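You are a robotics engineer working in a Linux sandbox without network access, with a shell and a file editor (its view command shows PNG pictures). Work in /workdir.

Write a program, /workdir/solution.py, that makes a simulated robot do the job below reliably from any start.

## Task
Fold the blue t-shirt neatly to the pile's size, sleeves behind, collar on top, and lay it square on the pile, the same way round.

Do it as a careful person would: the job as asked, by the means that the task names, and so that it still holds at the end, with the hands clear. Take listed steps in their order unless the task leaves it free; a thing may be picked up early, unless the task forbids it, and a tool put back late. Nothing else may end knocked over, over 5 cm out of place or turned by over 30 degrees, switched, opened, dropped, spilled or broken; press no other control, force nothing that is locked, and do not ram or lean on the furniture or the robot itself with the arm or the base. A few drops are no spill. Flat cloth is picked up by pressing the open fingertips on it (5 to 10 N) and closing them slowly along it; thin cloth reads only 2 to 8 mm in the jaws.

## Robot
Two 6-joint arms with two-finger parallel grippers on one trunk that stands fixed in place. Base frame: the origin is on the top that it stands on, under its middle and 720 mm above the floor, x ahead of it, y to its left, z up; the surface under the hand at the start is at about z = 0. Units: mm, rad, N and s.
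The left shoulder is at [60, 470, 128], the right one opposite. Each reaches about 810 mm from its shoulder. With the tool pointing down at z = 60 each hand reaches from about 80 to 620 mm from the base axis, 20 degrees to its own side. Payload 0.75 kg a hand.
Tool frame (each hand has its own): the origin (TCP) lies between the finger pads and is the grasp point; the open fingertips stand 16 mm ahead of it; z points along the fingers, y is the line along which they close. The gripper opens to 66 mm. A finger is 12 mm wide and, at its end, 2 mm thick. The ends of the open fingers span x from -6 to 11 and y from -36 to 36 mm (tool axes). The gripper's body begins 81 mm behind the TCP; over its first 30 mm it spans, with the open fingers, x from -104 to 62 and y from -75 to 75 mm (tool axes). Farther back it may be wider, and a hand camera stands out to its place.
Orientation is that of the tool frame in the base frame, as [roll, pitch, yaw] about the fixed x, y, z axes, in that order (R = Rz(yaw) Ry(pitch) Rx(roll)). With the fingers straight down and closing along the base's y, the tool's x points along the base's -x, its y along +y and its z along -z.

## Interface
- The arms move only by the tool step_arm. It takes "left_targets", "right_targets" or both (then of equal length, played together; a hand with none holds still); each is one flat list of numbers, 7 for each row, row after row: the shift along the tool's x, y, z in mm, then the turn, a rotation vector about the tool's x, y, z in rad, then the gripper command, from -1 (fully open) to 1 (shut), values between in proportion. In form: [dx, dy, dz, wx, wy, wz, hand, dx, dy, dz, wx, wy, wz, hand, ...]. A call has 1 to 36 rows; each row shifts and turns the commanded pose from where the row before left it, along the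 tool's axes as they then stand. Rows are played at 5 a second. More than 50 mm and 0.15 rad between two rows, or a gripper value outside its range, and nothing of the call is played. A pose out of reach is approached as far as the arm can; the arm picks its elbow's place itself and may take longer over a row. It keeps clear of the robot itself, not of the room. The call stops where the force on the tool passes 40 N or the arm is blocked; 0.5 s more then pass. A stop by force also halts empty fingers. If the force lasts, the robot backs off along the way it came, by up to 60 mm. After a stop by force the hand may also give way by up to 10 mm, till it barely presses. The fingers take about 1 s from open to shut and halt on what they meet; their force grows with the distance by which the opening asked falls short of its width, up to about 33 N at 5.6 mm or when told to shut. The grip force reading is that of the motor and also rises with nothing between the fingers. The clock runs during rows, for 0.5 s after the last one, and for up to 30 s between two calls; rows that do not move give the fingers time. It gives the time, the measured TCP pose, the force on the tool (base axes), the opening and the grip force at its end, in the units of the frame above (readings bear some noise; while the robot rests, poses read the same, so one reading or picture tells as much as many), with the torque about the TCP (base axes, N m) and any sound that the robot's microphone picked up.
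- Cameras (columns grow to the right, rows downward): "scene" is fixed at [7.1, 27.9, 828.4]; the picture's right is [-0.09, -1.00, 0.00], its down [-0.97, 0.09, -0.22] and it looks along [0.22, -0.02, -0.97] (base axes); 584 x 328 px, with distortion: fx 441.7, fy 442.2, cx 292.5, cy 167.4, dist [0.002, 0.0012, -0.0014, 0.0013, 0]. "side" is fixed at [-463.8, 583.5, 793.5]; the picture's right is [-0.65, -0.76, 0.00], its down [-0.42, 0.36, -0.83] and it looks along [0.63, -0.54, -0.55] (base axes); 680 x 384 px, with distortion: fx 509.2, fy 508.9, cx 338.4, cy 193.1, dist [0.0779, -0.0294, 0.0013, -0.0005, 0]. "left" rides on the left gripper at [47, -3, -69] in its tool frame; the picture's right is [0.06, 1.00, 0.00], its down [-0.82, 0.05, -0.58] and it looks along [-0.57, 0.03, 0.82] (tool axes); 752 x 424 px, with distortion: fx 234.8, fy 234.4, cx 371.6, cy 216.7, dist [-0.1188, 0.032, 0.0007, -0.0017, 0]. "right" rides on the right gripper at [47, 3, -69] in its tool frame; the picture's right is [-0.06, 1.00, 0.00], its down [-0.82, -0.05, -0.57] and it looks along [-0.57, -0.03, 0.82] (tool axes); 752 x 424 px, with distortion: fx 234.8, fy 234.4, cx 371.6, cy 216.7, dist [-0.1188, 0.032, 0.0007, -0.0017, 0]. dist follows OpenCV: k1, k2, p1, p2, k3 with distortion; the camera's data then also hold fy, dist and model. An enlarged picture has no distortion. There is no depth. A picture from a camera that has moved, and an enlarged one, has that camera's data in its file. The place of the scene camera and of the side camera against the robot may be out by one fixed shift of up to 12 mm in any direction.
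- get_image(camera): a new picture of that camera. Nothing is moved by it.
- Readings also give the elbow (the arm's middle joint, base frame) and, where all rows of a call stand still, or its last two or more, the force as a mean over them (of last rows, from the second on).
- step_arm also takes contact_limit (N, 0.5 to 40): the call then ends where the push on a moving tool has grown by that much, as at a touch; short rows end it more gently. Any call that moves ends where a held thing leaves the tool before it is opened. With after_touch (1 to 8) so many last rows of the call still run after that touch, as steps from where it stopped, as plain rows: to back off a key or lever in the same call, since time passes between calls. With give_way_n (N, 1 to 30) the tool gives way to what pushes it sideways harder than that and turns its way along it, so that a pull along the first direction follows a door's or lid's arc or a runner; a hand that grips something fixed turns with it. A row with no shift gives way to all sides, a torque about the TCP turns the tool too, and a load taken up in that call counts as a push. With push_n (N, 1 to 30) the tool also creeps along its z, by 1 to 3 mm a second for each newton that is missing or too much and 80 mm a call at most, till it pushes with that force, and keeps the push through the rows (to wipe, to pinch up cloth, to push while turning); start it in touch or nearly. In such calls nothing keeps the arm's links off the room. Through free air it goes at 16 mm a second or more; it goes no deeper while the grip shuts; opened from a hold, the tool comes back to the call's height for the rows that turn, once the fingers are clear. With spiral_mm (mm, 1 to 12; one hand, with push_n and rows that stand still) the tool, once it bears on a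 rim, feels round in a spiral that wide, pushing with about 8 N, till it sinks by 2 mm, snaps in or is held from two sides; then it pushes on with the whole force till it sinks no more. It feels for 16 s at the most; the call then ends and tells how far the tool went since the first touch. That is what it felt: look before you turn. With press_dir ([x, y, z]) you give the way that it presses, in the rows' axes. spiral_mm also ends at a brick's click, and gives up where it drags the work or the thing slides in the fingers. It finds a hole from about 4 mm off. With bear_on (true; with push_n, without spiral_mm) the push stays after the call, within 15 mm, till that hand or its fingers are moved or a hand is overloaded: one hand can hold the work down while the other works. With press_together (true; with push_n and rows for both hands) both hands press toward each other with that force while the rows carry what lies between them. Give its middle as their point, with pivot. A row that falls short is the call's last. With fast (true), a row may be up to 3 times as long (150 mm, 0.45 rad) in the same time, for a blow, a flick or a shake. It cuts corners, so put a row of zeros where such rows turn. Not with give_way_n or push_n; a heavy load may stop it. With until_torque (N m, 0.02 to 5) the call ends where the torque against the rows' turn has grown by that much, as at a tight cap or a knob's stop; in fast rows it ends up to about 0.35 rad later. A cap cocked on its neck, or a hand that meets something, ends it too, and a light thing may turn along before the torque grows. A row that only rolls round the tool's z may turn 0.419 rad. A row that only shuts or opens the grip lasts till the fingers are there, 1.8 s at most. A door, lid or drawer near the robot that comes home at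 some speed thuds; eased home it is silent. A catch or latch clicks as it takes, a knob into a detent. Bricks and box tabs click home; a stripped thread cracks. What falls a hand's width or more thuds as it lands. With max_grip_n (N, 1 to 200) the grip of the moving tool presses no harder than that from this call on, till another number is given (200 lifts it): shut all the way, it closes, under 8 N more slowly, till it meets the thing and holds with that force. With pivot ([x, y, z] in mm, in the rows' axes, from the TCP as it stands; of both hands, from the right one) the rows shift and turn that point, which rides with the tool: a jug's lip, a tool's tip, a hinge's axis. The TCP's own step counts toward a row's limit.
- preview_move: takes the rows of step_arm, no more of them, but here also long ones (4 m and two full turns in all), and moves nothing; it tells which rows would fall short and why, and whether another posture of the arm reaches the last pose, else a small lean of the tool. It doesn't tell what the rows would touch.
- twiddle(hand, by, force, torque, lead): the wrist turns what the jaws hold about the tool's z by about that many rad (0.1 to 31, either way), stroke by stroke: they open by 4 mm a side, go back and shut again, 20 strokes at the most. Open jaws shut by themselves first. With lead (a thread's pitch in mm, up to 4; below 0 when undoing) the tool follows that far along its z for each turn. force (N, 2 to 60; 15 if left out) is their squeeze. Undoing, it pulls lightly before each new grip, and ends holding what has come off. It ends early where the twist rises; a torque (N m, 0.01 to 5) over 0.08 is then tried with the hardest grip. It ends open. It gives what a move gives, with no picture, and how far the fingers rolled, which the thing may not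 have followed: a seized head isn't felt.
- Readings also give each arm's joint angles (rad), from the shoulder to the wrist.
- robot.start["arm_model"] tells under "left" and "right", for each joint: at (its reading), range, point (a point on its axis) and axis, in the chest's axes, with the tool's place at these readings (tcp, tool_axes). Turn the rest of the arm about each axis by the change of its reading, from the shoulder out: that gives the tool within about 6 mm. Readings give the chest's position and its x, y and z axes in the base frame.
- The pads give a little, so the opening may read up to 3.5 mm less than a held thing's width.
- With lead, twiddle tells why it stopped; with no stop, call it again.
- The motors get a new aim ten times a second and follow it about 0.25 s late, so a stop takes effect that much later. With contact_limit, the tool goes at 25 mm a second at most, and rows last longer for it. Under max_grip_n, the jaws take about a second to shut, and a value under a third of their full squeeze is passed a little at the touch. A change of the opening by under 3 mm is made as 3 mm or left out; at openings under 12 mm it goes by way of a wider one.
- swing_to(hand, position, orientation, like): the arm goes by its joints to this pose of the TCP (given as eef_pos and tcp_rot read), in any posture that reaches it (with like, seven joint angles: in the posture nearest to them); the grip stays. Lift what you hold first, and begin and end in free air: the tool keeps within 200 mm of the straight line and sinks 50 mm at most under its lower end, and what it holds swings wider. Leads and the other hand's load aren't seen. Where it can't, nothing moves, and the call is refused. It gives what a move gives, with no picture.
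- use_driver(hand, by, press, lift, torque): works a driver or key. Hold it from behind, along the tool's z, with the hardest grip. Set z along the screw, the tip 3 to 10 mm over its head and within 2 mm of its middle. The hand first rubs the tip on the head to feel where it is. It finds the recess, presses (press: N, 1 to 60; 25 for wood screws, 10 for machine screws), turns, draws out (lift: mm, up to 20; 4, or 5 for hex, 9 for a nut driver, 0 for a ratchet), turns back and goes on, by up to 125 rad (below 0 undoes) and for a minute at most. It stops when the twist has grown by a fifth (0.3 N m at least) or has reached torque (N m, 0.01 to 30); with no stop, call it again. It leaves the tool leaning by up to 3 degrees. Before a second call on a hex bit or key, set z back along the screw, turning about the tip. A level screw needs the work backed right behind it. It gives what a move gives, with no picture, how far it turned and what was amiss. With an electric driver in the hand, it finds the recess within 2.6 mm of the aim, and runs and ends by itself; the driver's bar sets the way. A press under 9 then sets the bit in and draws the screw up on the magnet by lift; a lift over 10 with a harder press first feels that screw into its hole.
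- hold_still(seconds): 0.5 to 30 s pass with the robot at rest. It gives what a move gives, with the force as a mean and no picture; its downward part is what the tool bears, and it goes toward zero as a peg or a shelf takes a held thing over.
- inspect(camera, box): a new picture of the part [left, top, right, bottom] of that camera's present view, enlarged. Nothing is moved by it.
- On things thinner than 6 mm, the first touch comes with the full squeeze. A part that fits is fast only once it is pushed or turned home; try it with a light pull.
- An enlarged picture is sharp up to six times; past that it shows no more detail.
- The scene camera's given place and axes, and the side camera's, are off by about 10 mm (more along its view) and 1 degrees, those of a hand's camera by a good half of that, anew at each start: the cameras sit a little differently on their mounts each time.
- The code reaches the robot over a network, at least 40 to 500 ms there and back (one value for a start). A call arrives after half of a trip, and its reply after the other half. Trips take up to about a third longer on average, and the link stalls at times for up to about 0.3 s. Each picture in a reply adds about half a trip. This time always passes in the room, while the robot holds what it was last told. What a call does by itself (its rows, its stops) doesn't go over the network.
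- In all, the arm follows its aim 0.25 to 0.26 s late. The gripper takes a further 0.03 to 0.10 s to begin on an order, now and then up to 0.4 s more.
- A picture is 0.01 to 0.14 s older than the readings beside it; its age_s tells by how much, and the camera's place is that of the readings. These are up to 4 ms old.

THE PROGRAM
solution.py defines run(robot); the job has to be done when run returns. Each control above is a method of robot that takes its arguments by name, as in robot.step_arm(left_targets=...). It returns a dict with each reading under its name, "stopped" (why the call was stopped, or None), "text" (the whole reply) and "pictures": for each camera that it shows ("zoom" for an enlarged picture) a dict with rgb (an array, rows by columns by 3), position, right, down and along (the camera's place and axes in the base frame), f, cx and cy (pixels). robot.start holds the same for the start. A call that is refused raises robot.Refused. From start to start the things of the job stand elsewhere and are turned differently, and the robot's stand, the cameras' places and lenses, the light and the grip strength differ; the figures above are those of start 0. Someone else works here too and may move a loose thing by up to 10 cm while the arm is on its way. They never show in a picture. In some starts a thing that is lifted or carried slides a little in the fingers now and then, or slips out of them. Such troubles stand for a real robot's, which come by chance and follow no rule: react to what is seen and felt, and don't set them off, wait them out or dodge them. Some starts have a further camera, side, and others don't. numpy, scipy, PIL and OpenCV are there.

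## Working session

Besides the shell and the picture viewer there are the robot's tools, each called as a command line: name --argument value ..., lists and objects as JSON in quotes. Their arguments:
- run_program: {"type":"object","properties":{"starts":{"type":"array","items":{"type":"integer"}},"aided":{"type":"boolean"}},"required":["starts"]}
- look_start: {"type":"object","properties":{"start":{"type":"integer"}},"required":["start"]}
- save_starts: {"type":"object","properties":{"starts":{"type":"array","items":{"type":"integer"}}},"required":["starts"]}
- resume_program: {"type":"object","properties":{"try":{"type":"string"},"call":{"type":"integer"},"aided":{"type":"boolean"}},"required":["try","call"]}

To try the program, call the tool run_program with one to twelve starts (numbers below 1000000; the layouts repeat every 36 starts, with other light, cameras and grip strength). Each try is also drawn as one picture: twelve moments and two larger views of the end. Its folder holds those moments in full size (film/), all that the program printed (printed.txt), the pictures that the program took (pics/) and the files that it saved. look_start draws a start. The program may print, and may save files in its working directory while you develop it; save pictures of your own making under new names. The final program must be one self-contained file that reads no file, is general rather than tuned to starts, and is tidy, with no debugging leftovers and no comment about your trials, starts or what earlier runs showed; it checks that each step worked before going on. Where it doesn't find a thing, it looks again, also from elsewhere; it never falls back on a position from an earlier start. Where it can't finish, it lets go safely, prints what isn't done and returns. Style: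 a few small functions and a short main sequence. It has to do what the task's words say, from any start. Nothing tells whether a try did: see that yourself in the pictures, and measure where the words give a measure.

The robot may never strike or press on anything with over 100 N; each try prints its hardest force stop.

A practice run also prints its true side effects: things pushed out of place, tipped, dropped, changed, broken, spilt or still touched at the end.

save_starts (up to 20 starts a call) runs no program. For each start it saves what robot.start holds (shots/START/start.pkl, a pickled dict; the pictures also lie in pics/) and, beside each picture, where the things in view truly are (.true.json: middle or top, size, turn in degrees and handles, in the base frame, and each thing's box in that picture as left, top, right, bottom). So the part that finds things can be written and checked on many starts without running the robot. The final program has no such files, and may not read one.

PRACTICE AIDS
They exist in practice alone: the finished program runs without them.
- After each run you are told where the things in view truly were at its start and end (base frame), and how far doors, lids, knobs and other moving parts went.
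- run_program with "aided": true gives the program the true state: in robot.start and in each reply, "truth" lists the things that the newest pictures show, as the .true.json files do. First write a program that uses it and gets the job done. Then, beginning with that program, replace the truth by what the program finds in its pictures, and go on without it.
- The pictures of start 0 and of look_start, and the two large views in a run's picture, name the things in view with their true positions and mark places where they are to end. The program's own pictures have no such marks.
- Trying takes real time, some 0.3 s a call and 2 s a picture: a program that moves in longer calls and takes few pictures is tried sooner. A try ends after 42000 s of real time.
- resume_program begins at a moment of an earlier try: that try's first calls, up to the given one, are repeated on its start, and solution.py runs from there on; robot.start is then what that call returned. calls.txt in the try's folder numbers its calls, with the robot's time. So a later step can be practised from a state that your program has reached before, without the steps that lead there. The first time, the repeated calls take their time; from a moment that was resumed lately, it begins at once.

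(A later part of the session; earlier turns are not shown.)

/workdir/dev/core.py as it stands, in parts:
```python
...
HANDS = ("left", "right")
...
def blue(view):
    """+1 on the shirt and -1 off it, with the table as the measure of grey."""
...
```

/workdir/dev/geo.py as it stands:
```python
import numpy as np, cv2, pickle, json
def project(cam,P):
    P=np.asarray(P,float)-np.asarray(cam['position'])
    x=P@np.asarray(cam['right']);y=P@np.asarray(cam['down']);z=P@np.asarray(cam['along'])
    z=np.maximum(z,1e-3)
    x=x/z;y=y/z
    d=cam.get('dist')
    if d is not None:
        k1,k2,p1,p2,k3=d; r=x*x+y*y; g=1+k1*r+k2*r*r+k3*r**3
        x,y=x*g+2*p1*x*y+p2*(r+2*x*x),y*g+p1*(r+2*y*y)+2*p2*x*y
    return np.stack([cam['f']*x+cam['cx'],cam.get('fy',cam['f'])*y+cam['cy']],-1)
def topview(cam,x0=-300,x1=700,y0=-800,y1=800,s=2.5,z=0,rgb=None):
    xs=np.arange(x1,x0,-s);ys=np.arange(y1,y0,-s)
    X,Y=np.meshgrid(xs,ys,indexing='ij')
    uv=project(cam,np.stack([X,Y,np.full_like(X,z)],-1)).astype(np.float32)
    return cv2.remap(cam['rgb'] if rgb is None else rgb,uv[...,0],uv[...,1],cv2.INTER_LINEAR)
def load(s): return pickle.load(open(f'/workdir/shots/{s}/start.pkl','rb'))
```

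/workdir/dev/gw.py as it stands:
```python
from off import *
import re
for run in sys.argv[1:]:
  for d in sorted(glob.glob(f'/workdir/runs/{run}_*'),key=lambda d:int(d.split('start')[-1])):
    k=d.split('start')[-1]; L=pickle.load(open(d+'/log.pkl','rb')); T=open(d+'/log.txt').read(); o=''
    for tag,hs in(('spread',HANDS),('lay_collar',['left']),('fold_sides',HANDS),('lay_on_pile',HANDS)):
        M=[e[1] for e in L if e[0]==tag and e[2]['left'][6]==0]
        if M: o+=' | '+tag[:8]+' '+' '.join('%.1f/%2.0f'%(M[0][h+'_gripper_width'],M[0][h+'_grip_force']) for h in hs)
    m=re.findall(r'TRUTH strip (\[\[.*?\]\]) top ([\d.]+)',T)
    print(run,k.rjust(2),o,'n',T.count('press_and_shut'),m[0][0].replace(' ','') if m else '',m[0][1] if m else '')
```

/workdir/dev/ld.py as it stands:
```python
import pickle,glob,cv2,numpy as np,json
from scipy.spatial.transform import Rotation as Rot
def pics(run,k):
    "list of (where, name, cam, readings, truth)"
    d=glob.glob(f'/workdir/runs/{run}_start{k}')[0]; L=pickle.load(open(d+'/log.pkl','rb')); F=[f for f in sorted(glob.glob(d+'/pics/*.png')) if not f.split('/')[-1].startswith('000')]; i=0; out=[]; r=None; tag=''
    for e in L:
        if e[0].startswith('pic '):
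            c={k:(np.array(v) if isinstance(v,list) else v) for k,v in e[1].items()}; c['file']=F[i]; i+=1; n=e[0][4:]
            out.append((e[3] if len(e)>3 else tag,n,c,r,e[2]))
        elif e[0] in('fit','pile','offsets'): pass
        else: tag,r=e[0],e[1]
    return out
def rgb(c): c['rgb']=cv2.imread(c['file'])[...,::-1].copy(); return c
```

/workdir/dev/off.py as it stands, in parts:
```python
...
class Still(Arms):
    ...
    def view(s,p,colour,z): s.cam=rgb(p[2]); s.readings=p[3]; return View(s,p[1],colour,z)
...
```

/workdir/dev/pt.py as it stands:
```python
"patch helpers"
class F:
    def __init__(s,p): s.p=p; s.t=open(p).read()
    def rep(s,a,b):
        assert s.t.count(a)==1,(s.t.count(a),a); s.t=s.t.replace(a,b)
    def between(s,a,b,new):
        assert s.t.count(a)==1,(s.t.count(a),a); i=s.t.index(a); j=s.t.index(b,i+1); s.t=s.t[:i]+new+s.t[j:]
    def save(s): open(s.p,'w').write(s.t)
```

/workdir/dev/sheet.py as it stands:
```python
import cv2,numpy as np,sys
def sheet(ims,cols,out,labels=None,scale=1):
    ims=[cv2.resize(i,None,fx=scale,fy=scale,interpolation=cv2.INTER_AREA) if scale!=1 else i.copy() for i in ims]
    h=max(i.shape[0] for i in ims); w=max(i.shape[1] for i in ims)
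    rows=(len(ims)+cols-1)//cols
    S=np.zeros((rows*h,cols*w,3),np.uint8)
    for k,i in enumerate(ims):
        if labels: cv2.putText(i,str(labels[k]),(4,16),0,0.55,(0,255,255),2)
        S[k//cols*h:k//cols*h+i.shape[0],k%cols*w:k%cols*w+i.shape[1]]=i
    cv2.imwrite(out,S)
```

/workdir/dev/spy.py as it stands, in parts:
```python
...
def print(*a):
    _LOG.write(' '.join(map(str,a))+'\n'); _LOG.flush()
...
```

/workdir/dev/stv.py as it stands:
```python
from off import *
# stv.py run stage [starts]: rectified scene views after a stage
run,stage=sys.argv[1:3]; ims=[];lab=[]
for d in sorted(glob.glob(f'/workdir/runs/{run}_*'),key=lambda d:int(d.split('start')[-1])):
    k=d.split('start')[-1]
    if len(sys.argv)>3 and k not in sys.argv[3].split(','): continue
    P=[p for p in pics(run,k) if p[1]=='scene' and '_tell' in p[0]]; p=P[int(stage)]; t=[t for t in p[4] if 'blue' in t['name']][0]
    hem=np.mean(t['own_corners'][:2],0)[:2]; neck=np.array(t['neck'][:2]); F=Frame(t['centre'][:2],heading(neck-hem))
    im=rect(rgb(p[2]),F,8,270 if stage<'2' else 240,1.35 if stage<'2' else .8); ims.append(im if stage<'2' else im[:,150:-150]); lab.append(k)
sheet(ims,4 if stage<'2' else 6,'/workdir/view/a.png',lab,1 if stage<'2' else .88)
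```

View /workdir/view/a.png

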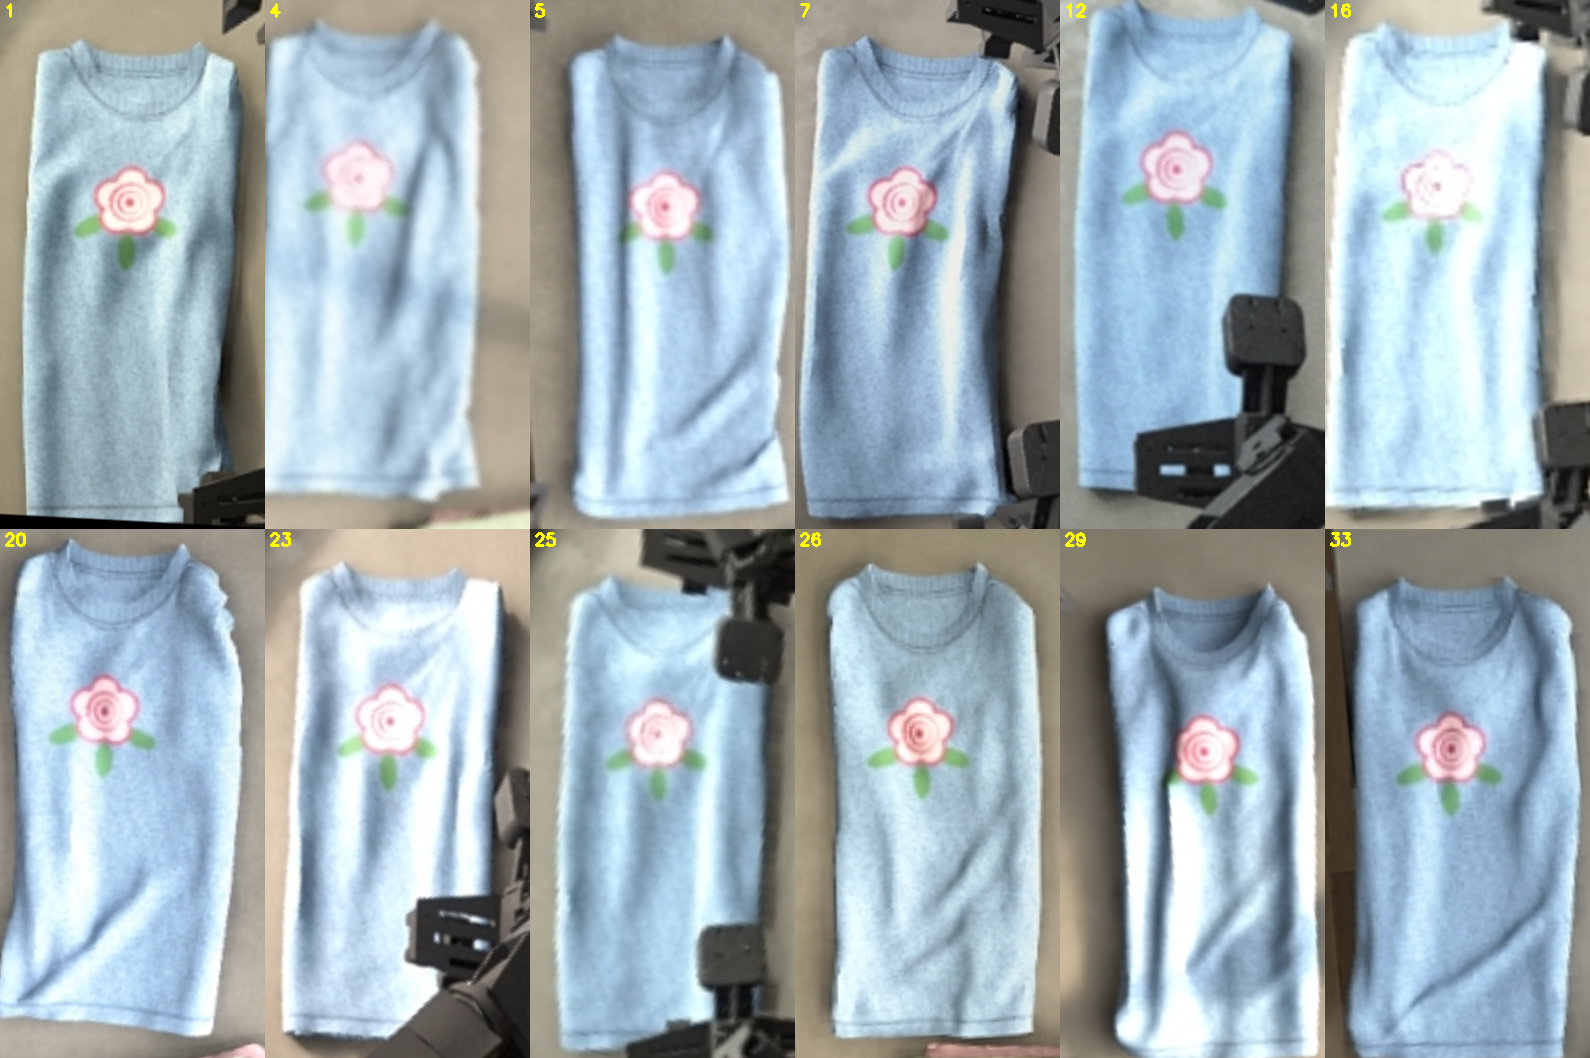

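```bash
cd /workdir/dev; python3 stv.py 026 0; cp ../view/a.png ../view/b.png; python3 stv.py 026 1; python3 gw.py 026 | cut -c1-200
```

```text
026  1  | spread 3.3/31 2.8/30 | lay_coll 3.9/30 | fold_sid 3.8/29 3.1/32 | lay_on_p 5.7/28 6.3/25 n 4 [[-31,428,2],[46,423,2],[-45,84,7],[41,112,6],[2,8,2]] 28.0
026  4  | spread 3.4/25 3.7/17 | lay_coll 3.4/27 | fold_sid 3.4/27 3.4/17 | lay_on_p 5.8/15 6.1/19 n 7 [[53,423,2],[-66,422,2],[36,97,1],[-17,88,5],[6,8,2]] 27.0
026  5  | spread 3.4/23 3.2/23 | lay_coll 3.6/23 | fold_sid 3.6/23 3.9/13 | lay_on_p 5.9/17 6.5/16 n 9 [[56,423,2],[-47,423,2],[38,110,1],[-29,97,5],[12,3,2]] 24.0
026  7  | spread 3.4/30 3.8/28 | lay_coll 3.4/33 | fold_sid 3.4/33 3.4/22 | lay_on_p 3.6/24 3.8/28 n 4 [[-27,429,2],[77,432,2],[-47,99,12],[59,93,1],[6,14,2]] 28.0
026 12  | spread 3.1/33 3.6/26 | lay_coll 3.9/34 | fold_sid 3.9/33 3.4/33 | lay_on_p 5.7/31 5.5/27 n 4 [[-13,430,2],[62,436,1],[-21,96,17],[52,105,1],[1,11,2]] 26.0
026 16  | spread 3.2/33 3.6/29 | lay_coll 3.5/33 | fold_sid 3.4/33 3.1/33 | lay_on_p 6.0/26 5.9/30 n 4 [[-39,433,2],[53,431,2],[-45,86,10],[49,106,1],[0,7,2]] 23.0
026 20  | spread 3.8/17 3.6/17 | lay_coll 3.8/16 | fold_sid 3.8/16 3.2/27 | lay_on_p 6.7/18 5.8/20 n 9 [[17,418,2],[-71,428,2],[11,104,1],[-39,71,5],[4,6,2]] 33.0
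026 23  | spread 3.4/20 3.8/22 | lay_coll 3.8/21 | fold_sid 3.6/20 3.4/23 | lay_on_p 7.8/18 5.9/18 n 7 [[-30,435,2],[60,425,5],[-14,85,16],[64,110,1],[8,14,2]] 25.0
026 25  | spread 3.2/33 3.8/26 | lay_coll 3.8/33 | fold_sid 3.5/33 3.5/33 | lay_on_p 6.1/25 5.2/29 n 4 [[-42,427,2],[50,429,1],[-1,82,19],[60,107,1],[3,9,2]] 26.0
026 26  | spread 3.5/26 3.4/25 | lay_coll 3.8/16 | fold_sid 3.8/16 3.8/26 | lay_on_p 6.4/20 5.8/20 n 5 [[50,423,2],[-42,424,2],[35,109,1],[-43,85,6],[12,5,2]] 27.0
026 29  | spread 2.3/22 3.5/19 | lay_coll 3.1/22 | fold_sid 3.1/21 3.5/22 | lay_on_p 5.9/17 6.6/15 n 6 [[37,422,3],[-44,420,2],[52,96,1],[-18,101,14],[-1,4,2]] 29.0
026 33  | spread 3.7/22 3.4/33 | lay_coll 3.4/32 | fold_sid 3.4/32 4.0/33 | lay_on_p 4.3/25 6.2/24 n 5 [[63,390,12],[-31,417,1],[37,97,1],[3,86,13],[22,2,2]] 28.0
```

View /workdir/view/b.png

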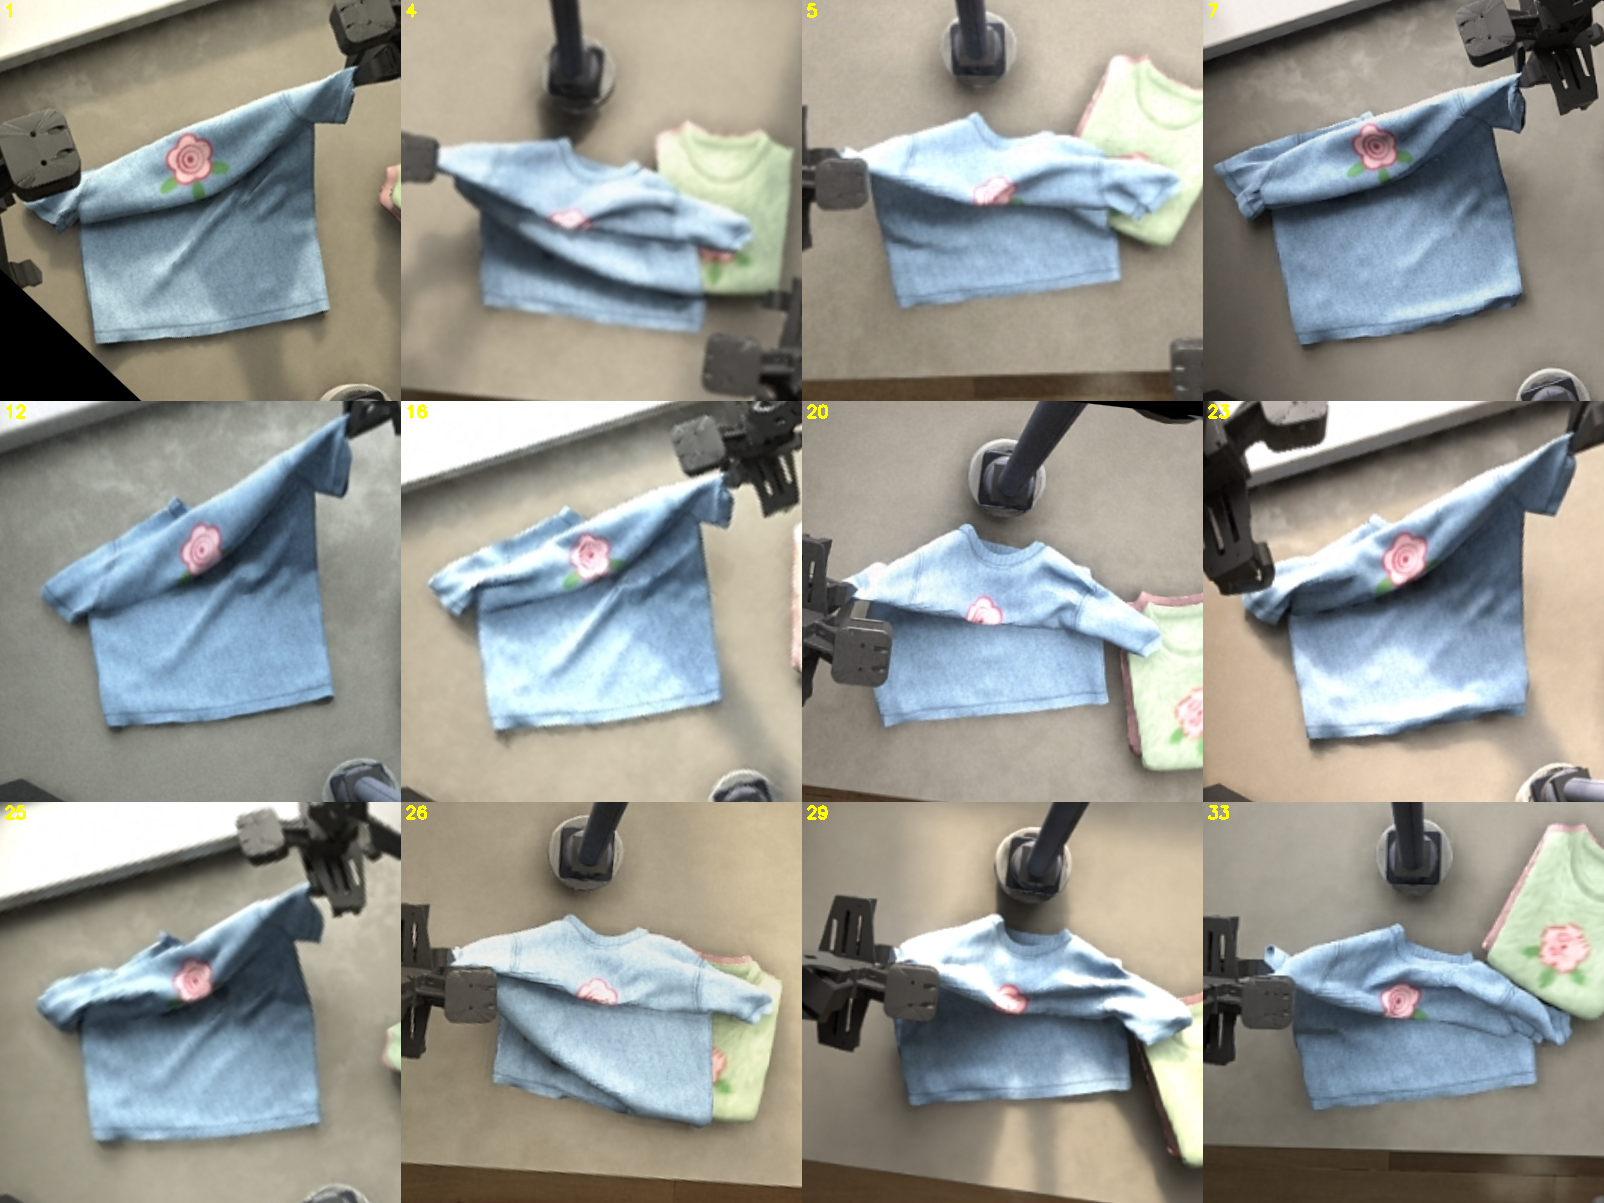

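View /workdir/view/a.png

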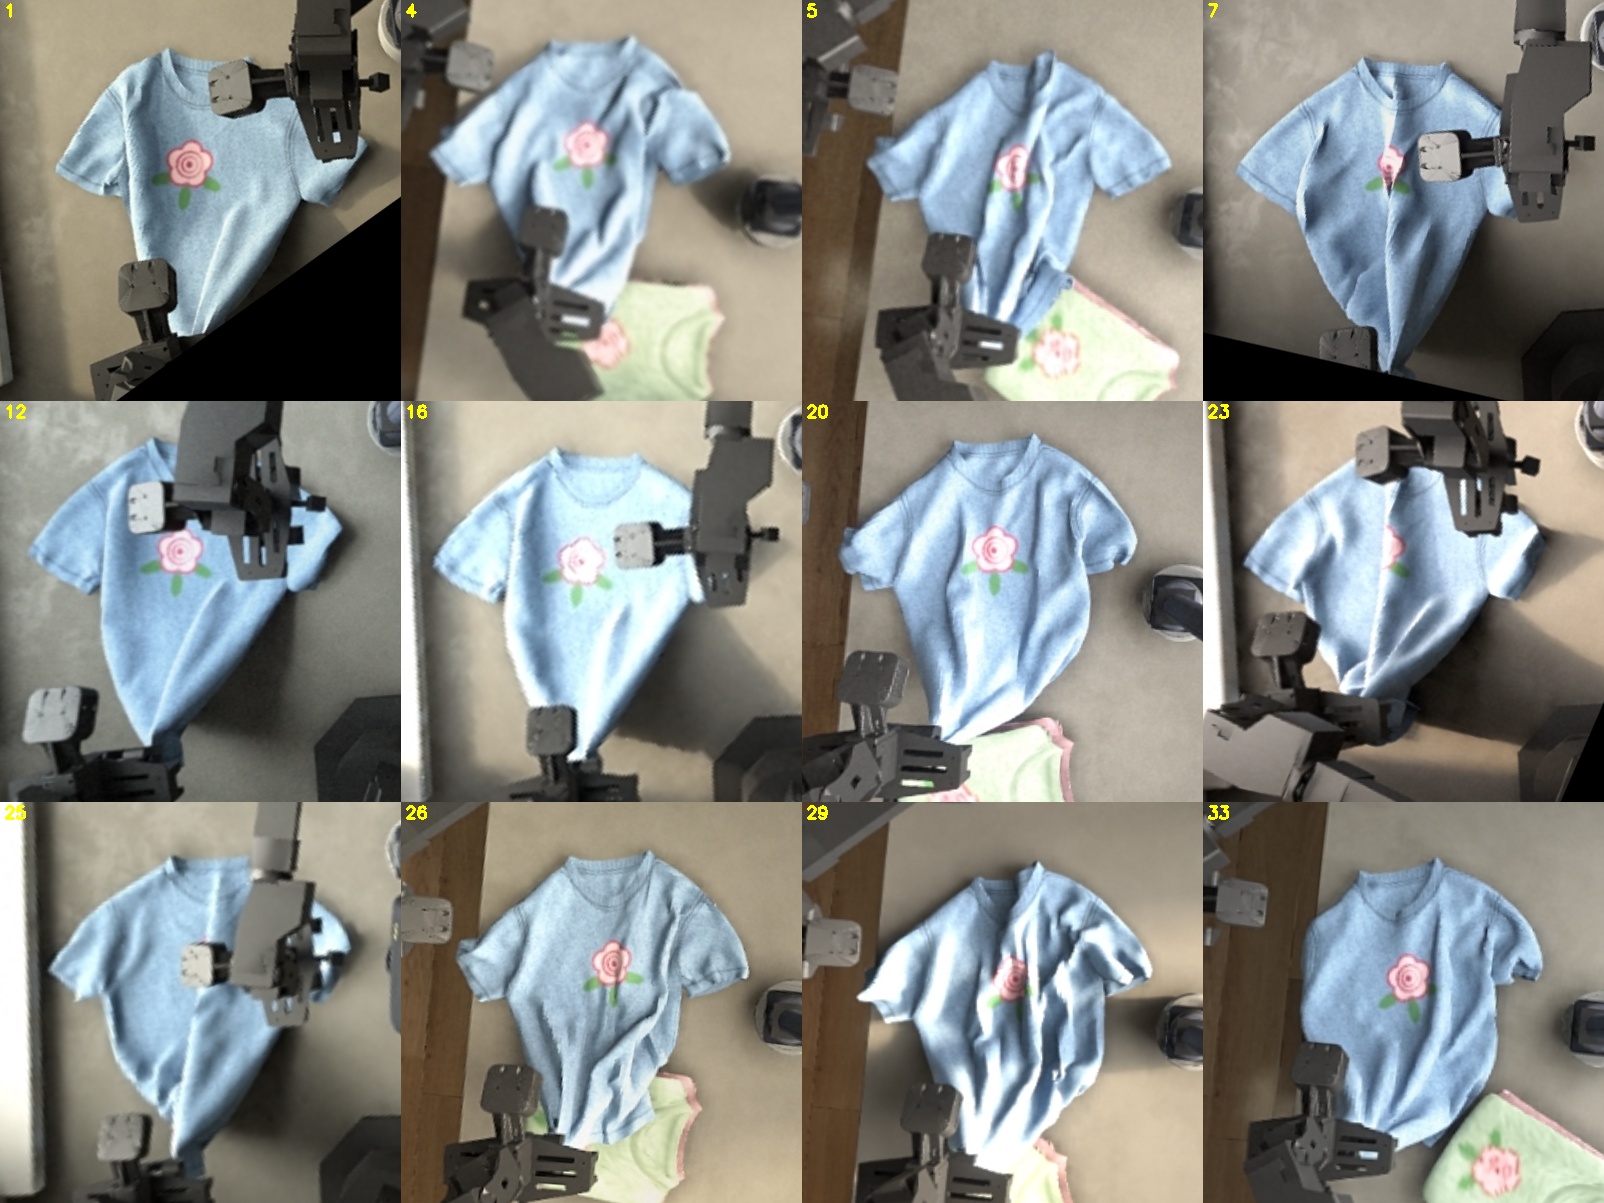

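```bash
cd /workdir/dev; python3 - <<'E'
from off import *
L=pickle.load(open('/workdir/runs/026_start12/log.pkl','rb')); T=[e[2] for e in L if e[0].startswith('pic') and e[2]][-1]
for t in T: print(t)
ims=[];lab=[]
for k in('1','7'):
    P=pics('026',k); L=pickle.load(open(f'/workdir/runs/026_start{k}/log.pkl','rb')); S=Still()
    for p in [p for p in P if 'measure_strip' in p[0] and p[1] in HANDS]:
        V=S.view(p,blue,8); im=V.picture['rgb'][...,::-1].copy(); c,_=cv2.findContours((V.evidence>0).astype(np.uint8),cv2.RETR_LIST,cv2.CHAIN_APPROX_NONE); cv2.drawContours(im,c,-1,(0,0,255),1); ims.append(im); lab.append(k)
sheet(ims,3,'/workdir/view/a.png',lab,.7)
E
grep -h "TRUTH end" ../runs/026_*/log.txt | awk 'NR%2==1' | cut -c1-210
```

```text
{'name': 'blue t-shirt', 'centre': [130.0, -207.0, 56.0], 'corners': [[3.0, -255.0, 55.0], [176.0, -341.0, 48.0], [266.0, -161.0, 67.0], [73.0, -90.0, 66.0]], 'top_z': 79.0, 'own_corners': [[224.0, -210.0, 51.0], [184.0, -308.0, 51.0], [186.0, -214.0, 69.0], [169.0, -241.0, 56.0]], 'lies_open': 0.3, 'neck': [235.0, -250.0, 43.0]}
{'name': 'folded t-shirt', 'centre': [144.0, -208.0, 31.0], 'size': [189.0, 229.0, 21.0], 'yaw': -112.0, 'tilt': 0, 'foot_top_z': [21.0, 42.0]}
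{'name': 'folded t-shirt', 'centre': [153.0, -204.0, 10.0], 'size': [189.0, 229.0, 21.0], 'yaw': -115.0, 'tilt': 0, 'foot_top_z': [-2.0, 22.0]}
  TRUTH end [[-26, 76, 61], [33, 59, 52], [29, 55, 68], [18, 35, 68], [10, 97, 43]] top 85.0 corners [[-73, -108], [80, -112], [99, 83], [-76, 96]]
  TRUTH end [[-28, 75, 51], [78, 75, 51], [-10, 41, 69], [21, 36, 56], [5, 100, 43]] top 79.0 corners [[96, -113], [111, 79], [-89, 96], [-83, -110]]
  TRUTH end [[-42, 69, 51], [49, 62, 51], [39, 44, 73], [17, 44, 68], [17, 102, 44]] top 82.0 corners [[83, -113], [114, 85], [-77, 106], [-96, -100]]
  TRUTH end [[-23, 46, 59], [92, 75, 56], [77, 53, 56], [2, 47, 47], [-7, 103, 43]] top 88.0 corners [[-91, -110], [104, -103], [78, 96], [-109, 80]]
  TRUTH end [[-39, 75, 50], [47, 61, 58], [-7, 58, 55], [-3, 25, 48], [-8, 96, 43]] top 78.0 corners [[95, -103], [112, 78], [-95, 85], [-82, -117]]
  TRUTH end [[-43, 81, 48], [36, 67, 52], [20, 62, 68], [5, 13, 62], [-7, 100, 47]] top 80.0 corners [[-83, -104], [97, -101], [116, 86], [-94, 85]]
  TRUTH end [[-62, 88, 52], [66, 72, 59], [43, 56, 60], [8, 56, 55], [-8, 111, 43]] top 83.0 corners [[89, -98], [102, 77], [-116, 85], [-98, -99]]
  TRUTH end [[-54, 67, 51], [55, 70, 53], [16, 58, 48], [-2, 34, 62], [-15, 102, 43]] top 87.0 corners [[-79, -116], [76, -89], [62, 107], [-116, 69]]
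  TRUTH end [[-99, 70, 48], [103, 68, 51], [92, 68, 58], [-24, 39, 49], [-25, 106, 43]] top 84.0 corners [[93, -103], [113, 67], [-112, 85], [-112, -103]]
  TRUTH end [[-72, 80, 47], [50, 73, 60], [48, 65, 69], [16, 54, 66], [4, 108, 44]] top 87.0 corners [[-100, -99], [100, -98], [104, 83], [-109, 74]]
  TRUTH end [[-35, 61, 53], [60, 75, 63], [48, 69, 63], [5, 40, 46], [-14, 103, 56]] top 85.0 corners [[82, -105], [107, 65], [-104, 72], [-99, -100]]
  TRUTH end [[-45, 90, 46], [94, 66, 4], [50, 49, 57], [28, 68, 55], [23, 89, 43]] top 79.0 corners [[-44, -113], [111, -115], [114, 79], [-91, 62]]
```

View /workdir/view/a.png

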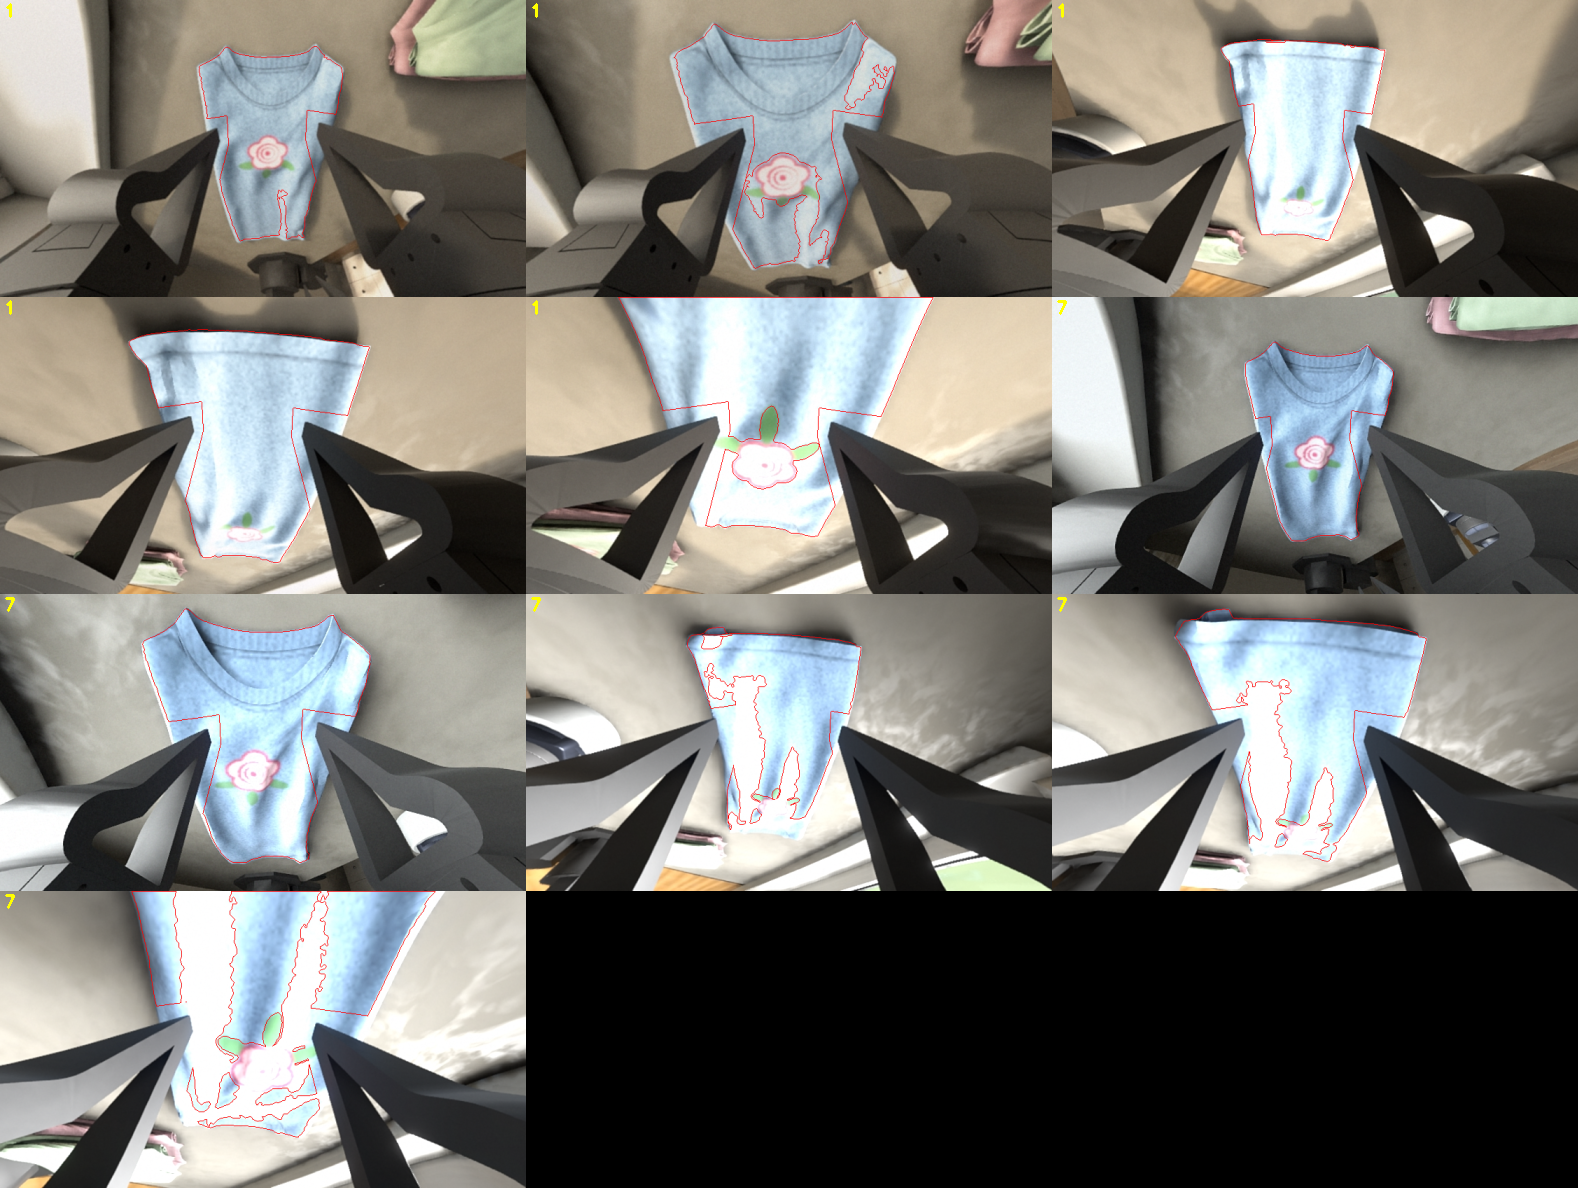

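```bash
cd /workdir/dev; cat ld.py; cat > c1.py <<'E'
from off import *
out=[]
for d in sorted(glob.glob('/workdir/runs/02[0126]_*')):
    run,k=d.split('/')[-1].split('_start'); P=pics(run,k)
    for p in P:
        if p[1] in HANDS and any(s in p[0] for s in('measure_strip','home_in','_finish')): out.append((run,k,p))
pickle.dump(out,open('/tmp/blue.pkl','wb')); print(len(out))
seen=set()
for run,k,p in out:
    if 'find_end' in p[0] and (k,p[1]) not in seen:
        seen.add((k,p[1])); c=cv2.GaussianBlur(rgb(p[2])['rgb'].astype(np.float32),(0,0),.8); r,g,b=np.log(c+12).transpose(2,0,1); b,g=b-r,g-r
        T=np.zeros(b.shape,bool); T[60:170,130:230]=1; T[60:170,530:620]=1; S=np.zeros_like(T); S[90:160,340:410]=1
        f=lambda m:'%5.2f %5.2f %3d'%(np.median(b[m]),np.median(g[m]),np.median(c[m][:,2])); print(k.rjust(2),p[1][0],f(T),'|',f(S),'| d %.2f %.2f'%(np.median(b[S])-np.median(b[T]),np.median(g[S])-np.median(g[T])),end='      ' if p[1]=='right' else '\n')
E
python3 c1.py
```

```text
import pickle,glob,cv2,numpy as np,json
from scipy.spatial.transform import Rotation as Rot
def pics(run,k):
    "list of (where, name, cam, readings, truth)"
    d=glob.glob(f'/workdir/runs/{run}_start{k}')[0]; L=pickle.load(open(d+'/log.pkl','rb')); F=[f for f in sorted(glob.glob(d+'/pics/*.png')) if not f.split('/')[-1].startswith('000')]; i=0; out=[]; r=None; tag=''
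    for e in L:
        if e[0].startswith('pic '):
            c={k:(np.array(v) if isinstance(v,list) else v) for k,v in e[1].items()}; c['file']=F[i]; i+=1; n=e[0][4:]
            out.append((e[3] if len(e)>3 else tag,n,c,r,e[2]))
        elif e[0] in('fit','pile','offsets'): pass
        else: tag,r=e[0],e[1]
    return out
def rgb(c): c['rgb']=cv2.imread(c['file'])[...,::-1].copy(); return c
912
 1 r -0.20 -0.07  92 |  0.19  0.12 184 | d 0.39 0.19       1 l -0.22 -0.08 170 |  0.10  0.09 254 | d 0.32 0.18
12 r -0.08 -0.00 161 |  0.30  0.20 253 | d 0.38 0.21      12 l -0.01  0.04 148 |  0.40  0.24 237 | d 0.41 0.20
13 r -0.13  0.00 148 |  0.25  0.16 177 | d 0.38 0.15      13 l -0.19 -0.04 119 |  0.25  0.17 221 | d 0.44 0.21
17 r -0.13 -0.03 124 |  0.31  0.18 206 | d 0.44 0.21      17 l -0.11 -0.02 139 |  0.32  0.19 229 | d 0.43 0.21
 2 r -0.23 -0.08 125 |  0.22  0.13 234 | d 0.45 0.21       2 l -0.12 -0.02 125 |  0.33  0.19 207 | d 0.45 0.21
20 r -0.06 -0.00 129 |  0.40  0.22 177 | d 0.46 0.22      20 l -0.07 -0.00 152 |  0.36  0.21 227 | d 0.43 0.21
26 r -0.19 -0.02 115 |  0.26  0.18 179 | d 0.45 0.21      26 l -0.13 -0.01 142 |  0.29  0.20 239 | d 0.42 0.20
28 r -0.22 -0.09 119 |  0.23  0.13 175 | d 0.45 0.22      28 l -0.15 -0.05 133 |  0.28  0.16 208 | d 0.43 0.21
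29 r -0.15 -0.03  97 |  0.31  0.18 117 | d 0.46 0.22      29 l -0.14 -0.02 157 |  0.34  0.20 195 | d 0.47 0.23
32 r -0.21 -0.06 138 |  0.23  0.14 207 | d 0.44 0.20      32 l -0.19 -0.07 124 |  0.19  0.11 229 | d 0.38 0.19
 4 r -0.21 -0.07 150 |  0.21  0.13 225 | d 0.42 0.20       4 l -0.20 -0.06 101 |  0.24  0.14 226 | d 0.44 0.21
 7 r -0.06 -0.01 139 |  0.37  0.20 230 | d 0.43 0.21       7 l -0.08 -0.02 150 |  0.35  0.18 249 | d 0.43 0.21
 0 r -0.07 -0.02 124 |  0.37  0.19 176 | d 0.44 0.21       0 l -0.08 -0.03 141 |  0.36  0.18 213 | d 0.44 0.21
16 r -0.15 -0.04 101 |  0.26  0.15 137 | d 0.41 0.20      16 l -0.18 -0.05 122 |  0.25  0.16 193 | d 0.43 0.21
19 r -0.12 -0.03  94 |  0.32  0.17 168 | d 0.44 0.21      19 l -0.11 -0.05 142 |  0.31  0.15 232 | d 0.42 0.20
21 r -0.08 -0.03 139 | -0.08 -0.02 161 | d 0.00 0.00      21 l -0.04  0.00 159 |  0.39  0.21 238 | d 0.43 0.21
 3 r -0.19 -0.08  84 | -0.18 -0.07 112 | d 0.01 0.01       3 l -0.19 -0.08 131 |  0.26  0.14 176 | d 0.45 0.22
 9 r -0.10 -0.01  94 |  0.36  0.21 138 | d 0.46 0.22       9 l -0.13 -0.02 123 |  0.23  0.17 253 | d 0.36 0.20
23 r -0.24 -0.10 113 |  0.17  0.10 213 | d 0.40 0.19      23 l -0.19 -0.06 153 |  0.22  0.14 243 | d 0.41 0.20
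25 r -0.00  0.03 139 |  0.41  0.24 231 | d 0.41 0.21      25 l -0.09  0.00 136 |  0.33  0.21 216 | d 0.42 0.20
33 r -0.08 -0.04  87 |  0.39  0.19 183 | d 0.47 0.23      33 l -0.13 -0.09  57 |  0.36  0.20 221 | d 0.49 0.29
 5 r -0.16 -0.05 114 |  0.29  0.16 179 | d 0.45 0.21       5 l -0.13 -0.04 127 |  0.30  0.17 231 | d 0.43 0.21
```

```bash
cd /workdir/dev; cat > c2.py <<'E'
from off import *
def blue2(view):
    """+1 on the shirt and -1 off it, with the table as the measure of grey. Glare goes with what it blends into."""
    r, g, b = np.log(view.rgb + 12).transpose(2, 0, 1)
    b, g, exposed = b - r, g - r, view.rgb.max(2) < 238
    table = (np.abs(b + 0.12) < 0.24) & (np.abs(g - 0.42 * b) < 0.08) & (view.rgb.min(2) > 50) & exposed
    if table.any():
        b, g = b - np.percentile(b[table], 35), g - np.percentile(g[table], 35)
    shirt = cv2.erode(np.uint8((b > 0.33) & (g > 0.12) & (b > g)), np.ones((3, 3)))
    other = cv2.erode(np.uint8(exposed & ((b < 0.22) | (g < 0.06) | (b < g))), np.ones((3, 3)))
    parts = cv2.watershed(np.uint8(view.rgb), np.int32(shirt + 2 * other))
    return np.where(binary_fill_holes(parts == 1), 1, -1)
if __name__=='__main__':
    A=pickle.load(open('/tmp/blue.pkl','rb')); S=Still(); D=[]
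    for i,(run,k,p) in enumerate(A):
        S.mounts={h:[] for h in HANDS}; V=S.view(p,blue,8); n=blue2(V)*V.clear; del p[2]['rgb']; D.append((((n>0)&(V.evidence<0)).sum(),((n<0)&(V.evidence>0)).sum()))
    pickle.dump(D,open('/tmp/d.pkl','wb'))
E
time python3 c2.py; cat > c3.py <<'E'
from c2 import *
A=pickle.load(open('/tmp/blue.pkl','rb')); D=np.array(pickle.load(open('/tmp/d.pkl','rb'))); print(np.percentile(D,[50,90,99],axis=0)); S=Still(); ims=[];lab=[]
for i in [*np.argsort(-D[:,0])[:16:2],*np.argsort(-D[:,1])[:8]]:
    run,k,p=A[i]; S.mounts={h:[] for h in HANDS}; V=S.view(p,blue,8); im=V.picture['rgb'][...,::-1].copy()
    for m,c in((V.evidence>0,(0,0,255)),(blue2(V)*V.clear>0,(0,200,0))): cv2.drawContours(im,cv2.findContours(m.astype(np.uint8),cv2.RETR_LIST,cv2.CHAIN_APPROX_NONE)[0],-1,c,2)
    ims.append(im); lab.append(run+' '+k)
sheet(ims,4,'/workdir/view/a.png',lab,.53)
E
python3 c3.py
```

```text
[[  405.    361.5]
 [ 3027.6  1336.1]
 [12774.7  5785.6]]
real	1m40.140s
user	1m31.704s
sys	0m2.662s
```

View /workdir/view/a.png

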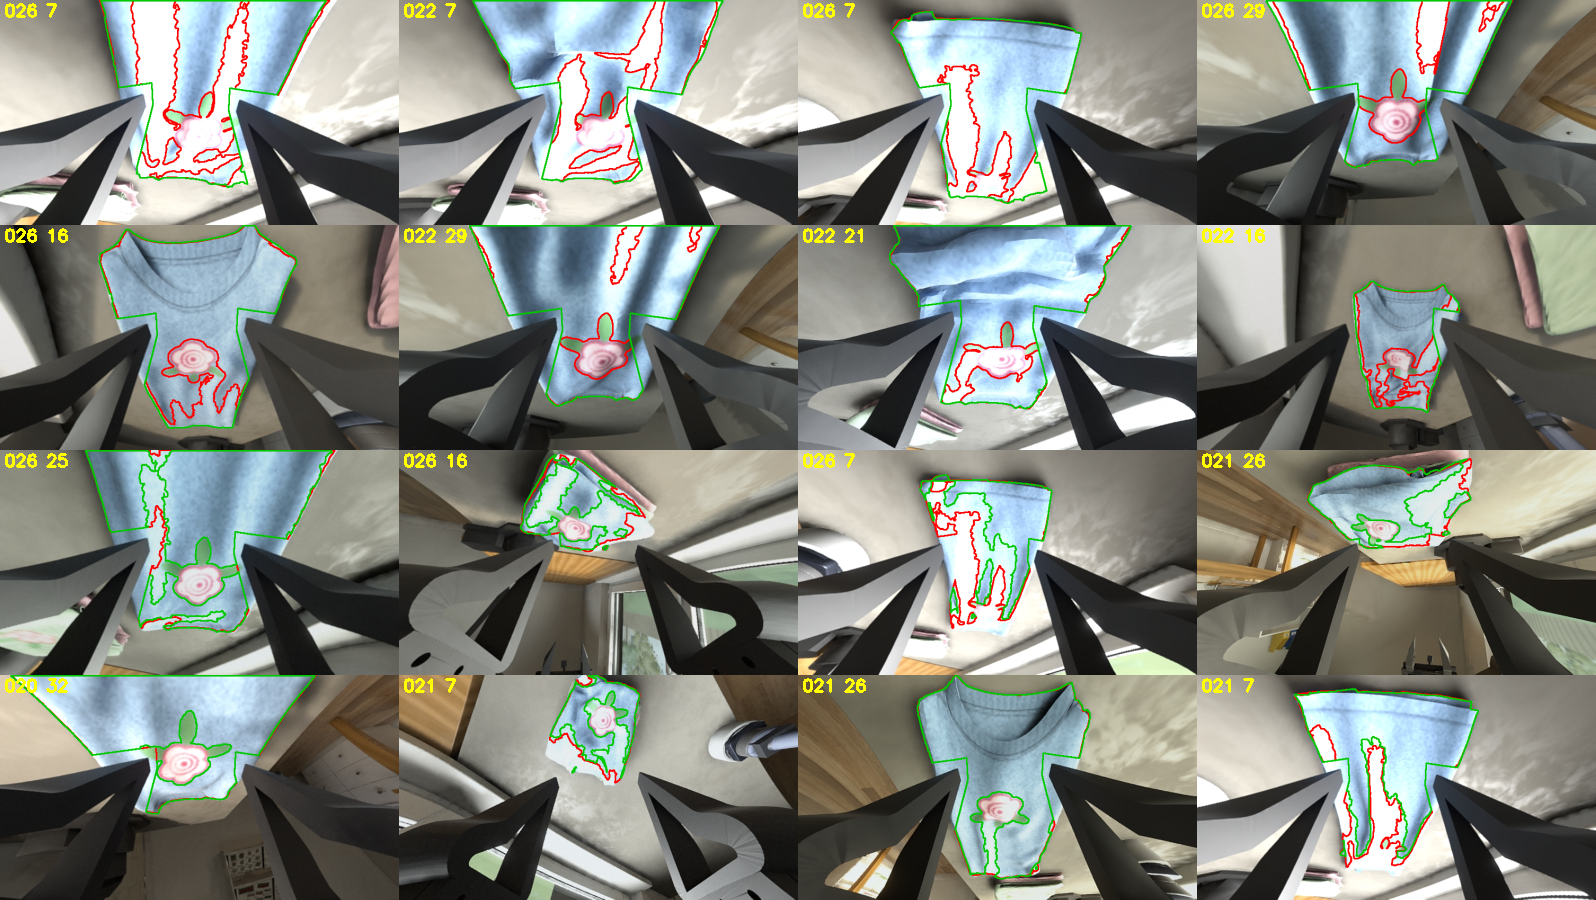

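```bash
cd /workdir/dev; python3 - <<'E'
from pt import F
f=F('c2.py')
f.between('    r, g, b = np.log',"if __name__",'''    r, g, b = np.log(view.rgb + 12).transpose(2, 0, 1)
    b, g, glare = b - r, g - r, view.rgb.min(2) > 0.8 * np.percentile(view.rgb.min(2), 99.9)
    table = (np.abs(b + 0.12) < 0.24) & (np.abs(g - 0.42 * b) < 0.08) & (view.rgb.min(2) > 50) & ~glare
    if table.any():
        b, g = b - np.percentile(b[table], 35), g - np.percentile(g[table], 35)
    shirt = binary_erosion((b > 0.33) & (g > 0.12) & (b > g), iterations=2)
    other = ~binary_fill_holes(binary_dilation(glare | ((b > 0.22) & (g > 0.06) & (b > g))))
    return np.where(cv2.watershed(np.uint8(view.rgb), np.int32(shirt + 2 * other)) == 1, 1, -1)
''')
f.rep("from off import *","from off import *\nfrom scipy.ndimage import binary_erosion,binary_dilation")
f.save()
E
python3 c2.py; python3 c3.py
```

```text
[[  571.5   346. ]
 [ 4916.3  1024.8]
 [16823.8  2266.5]]
```

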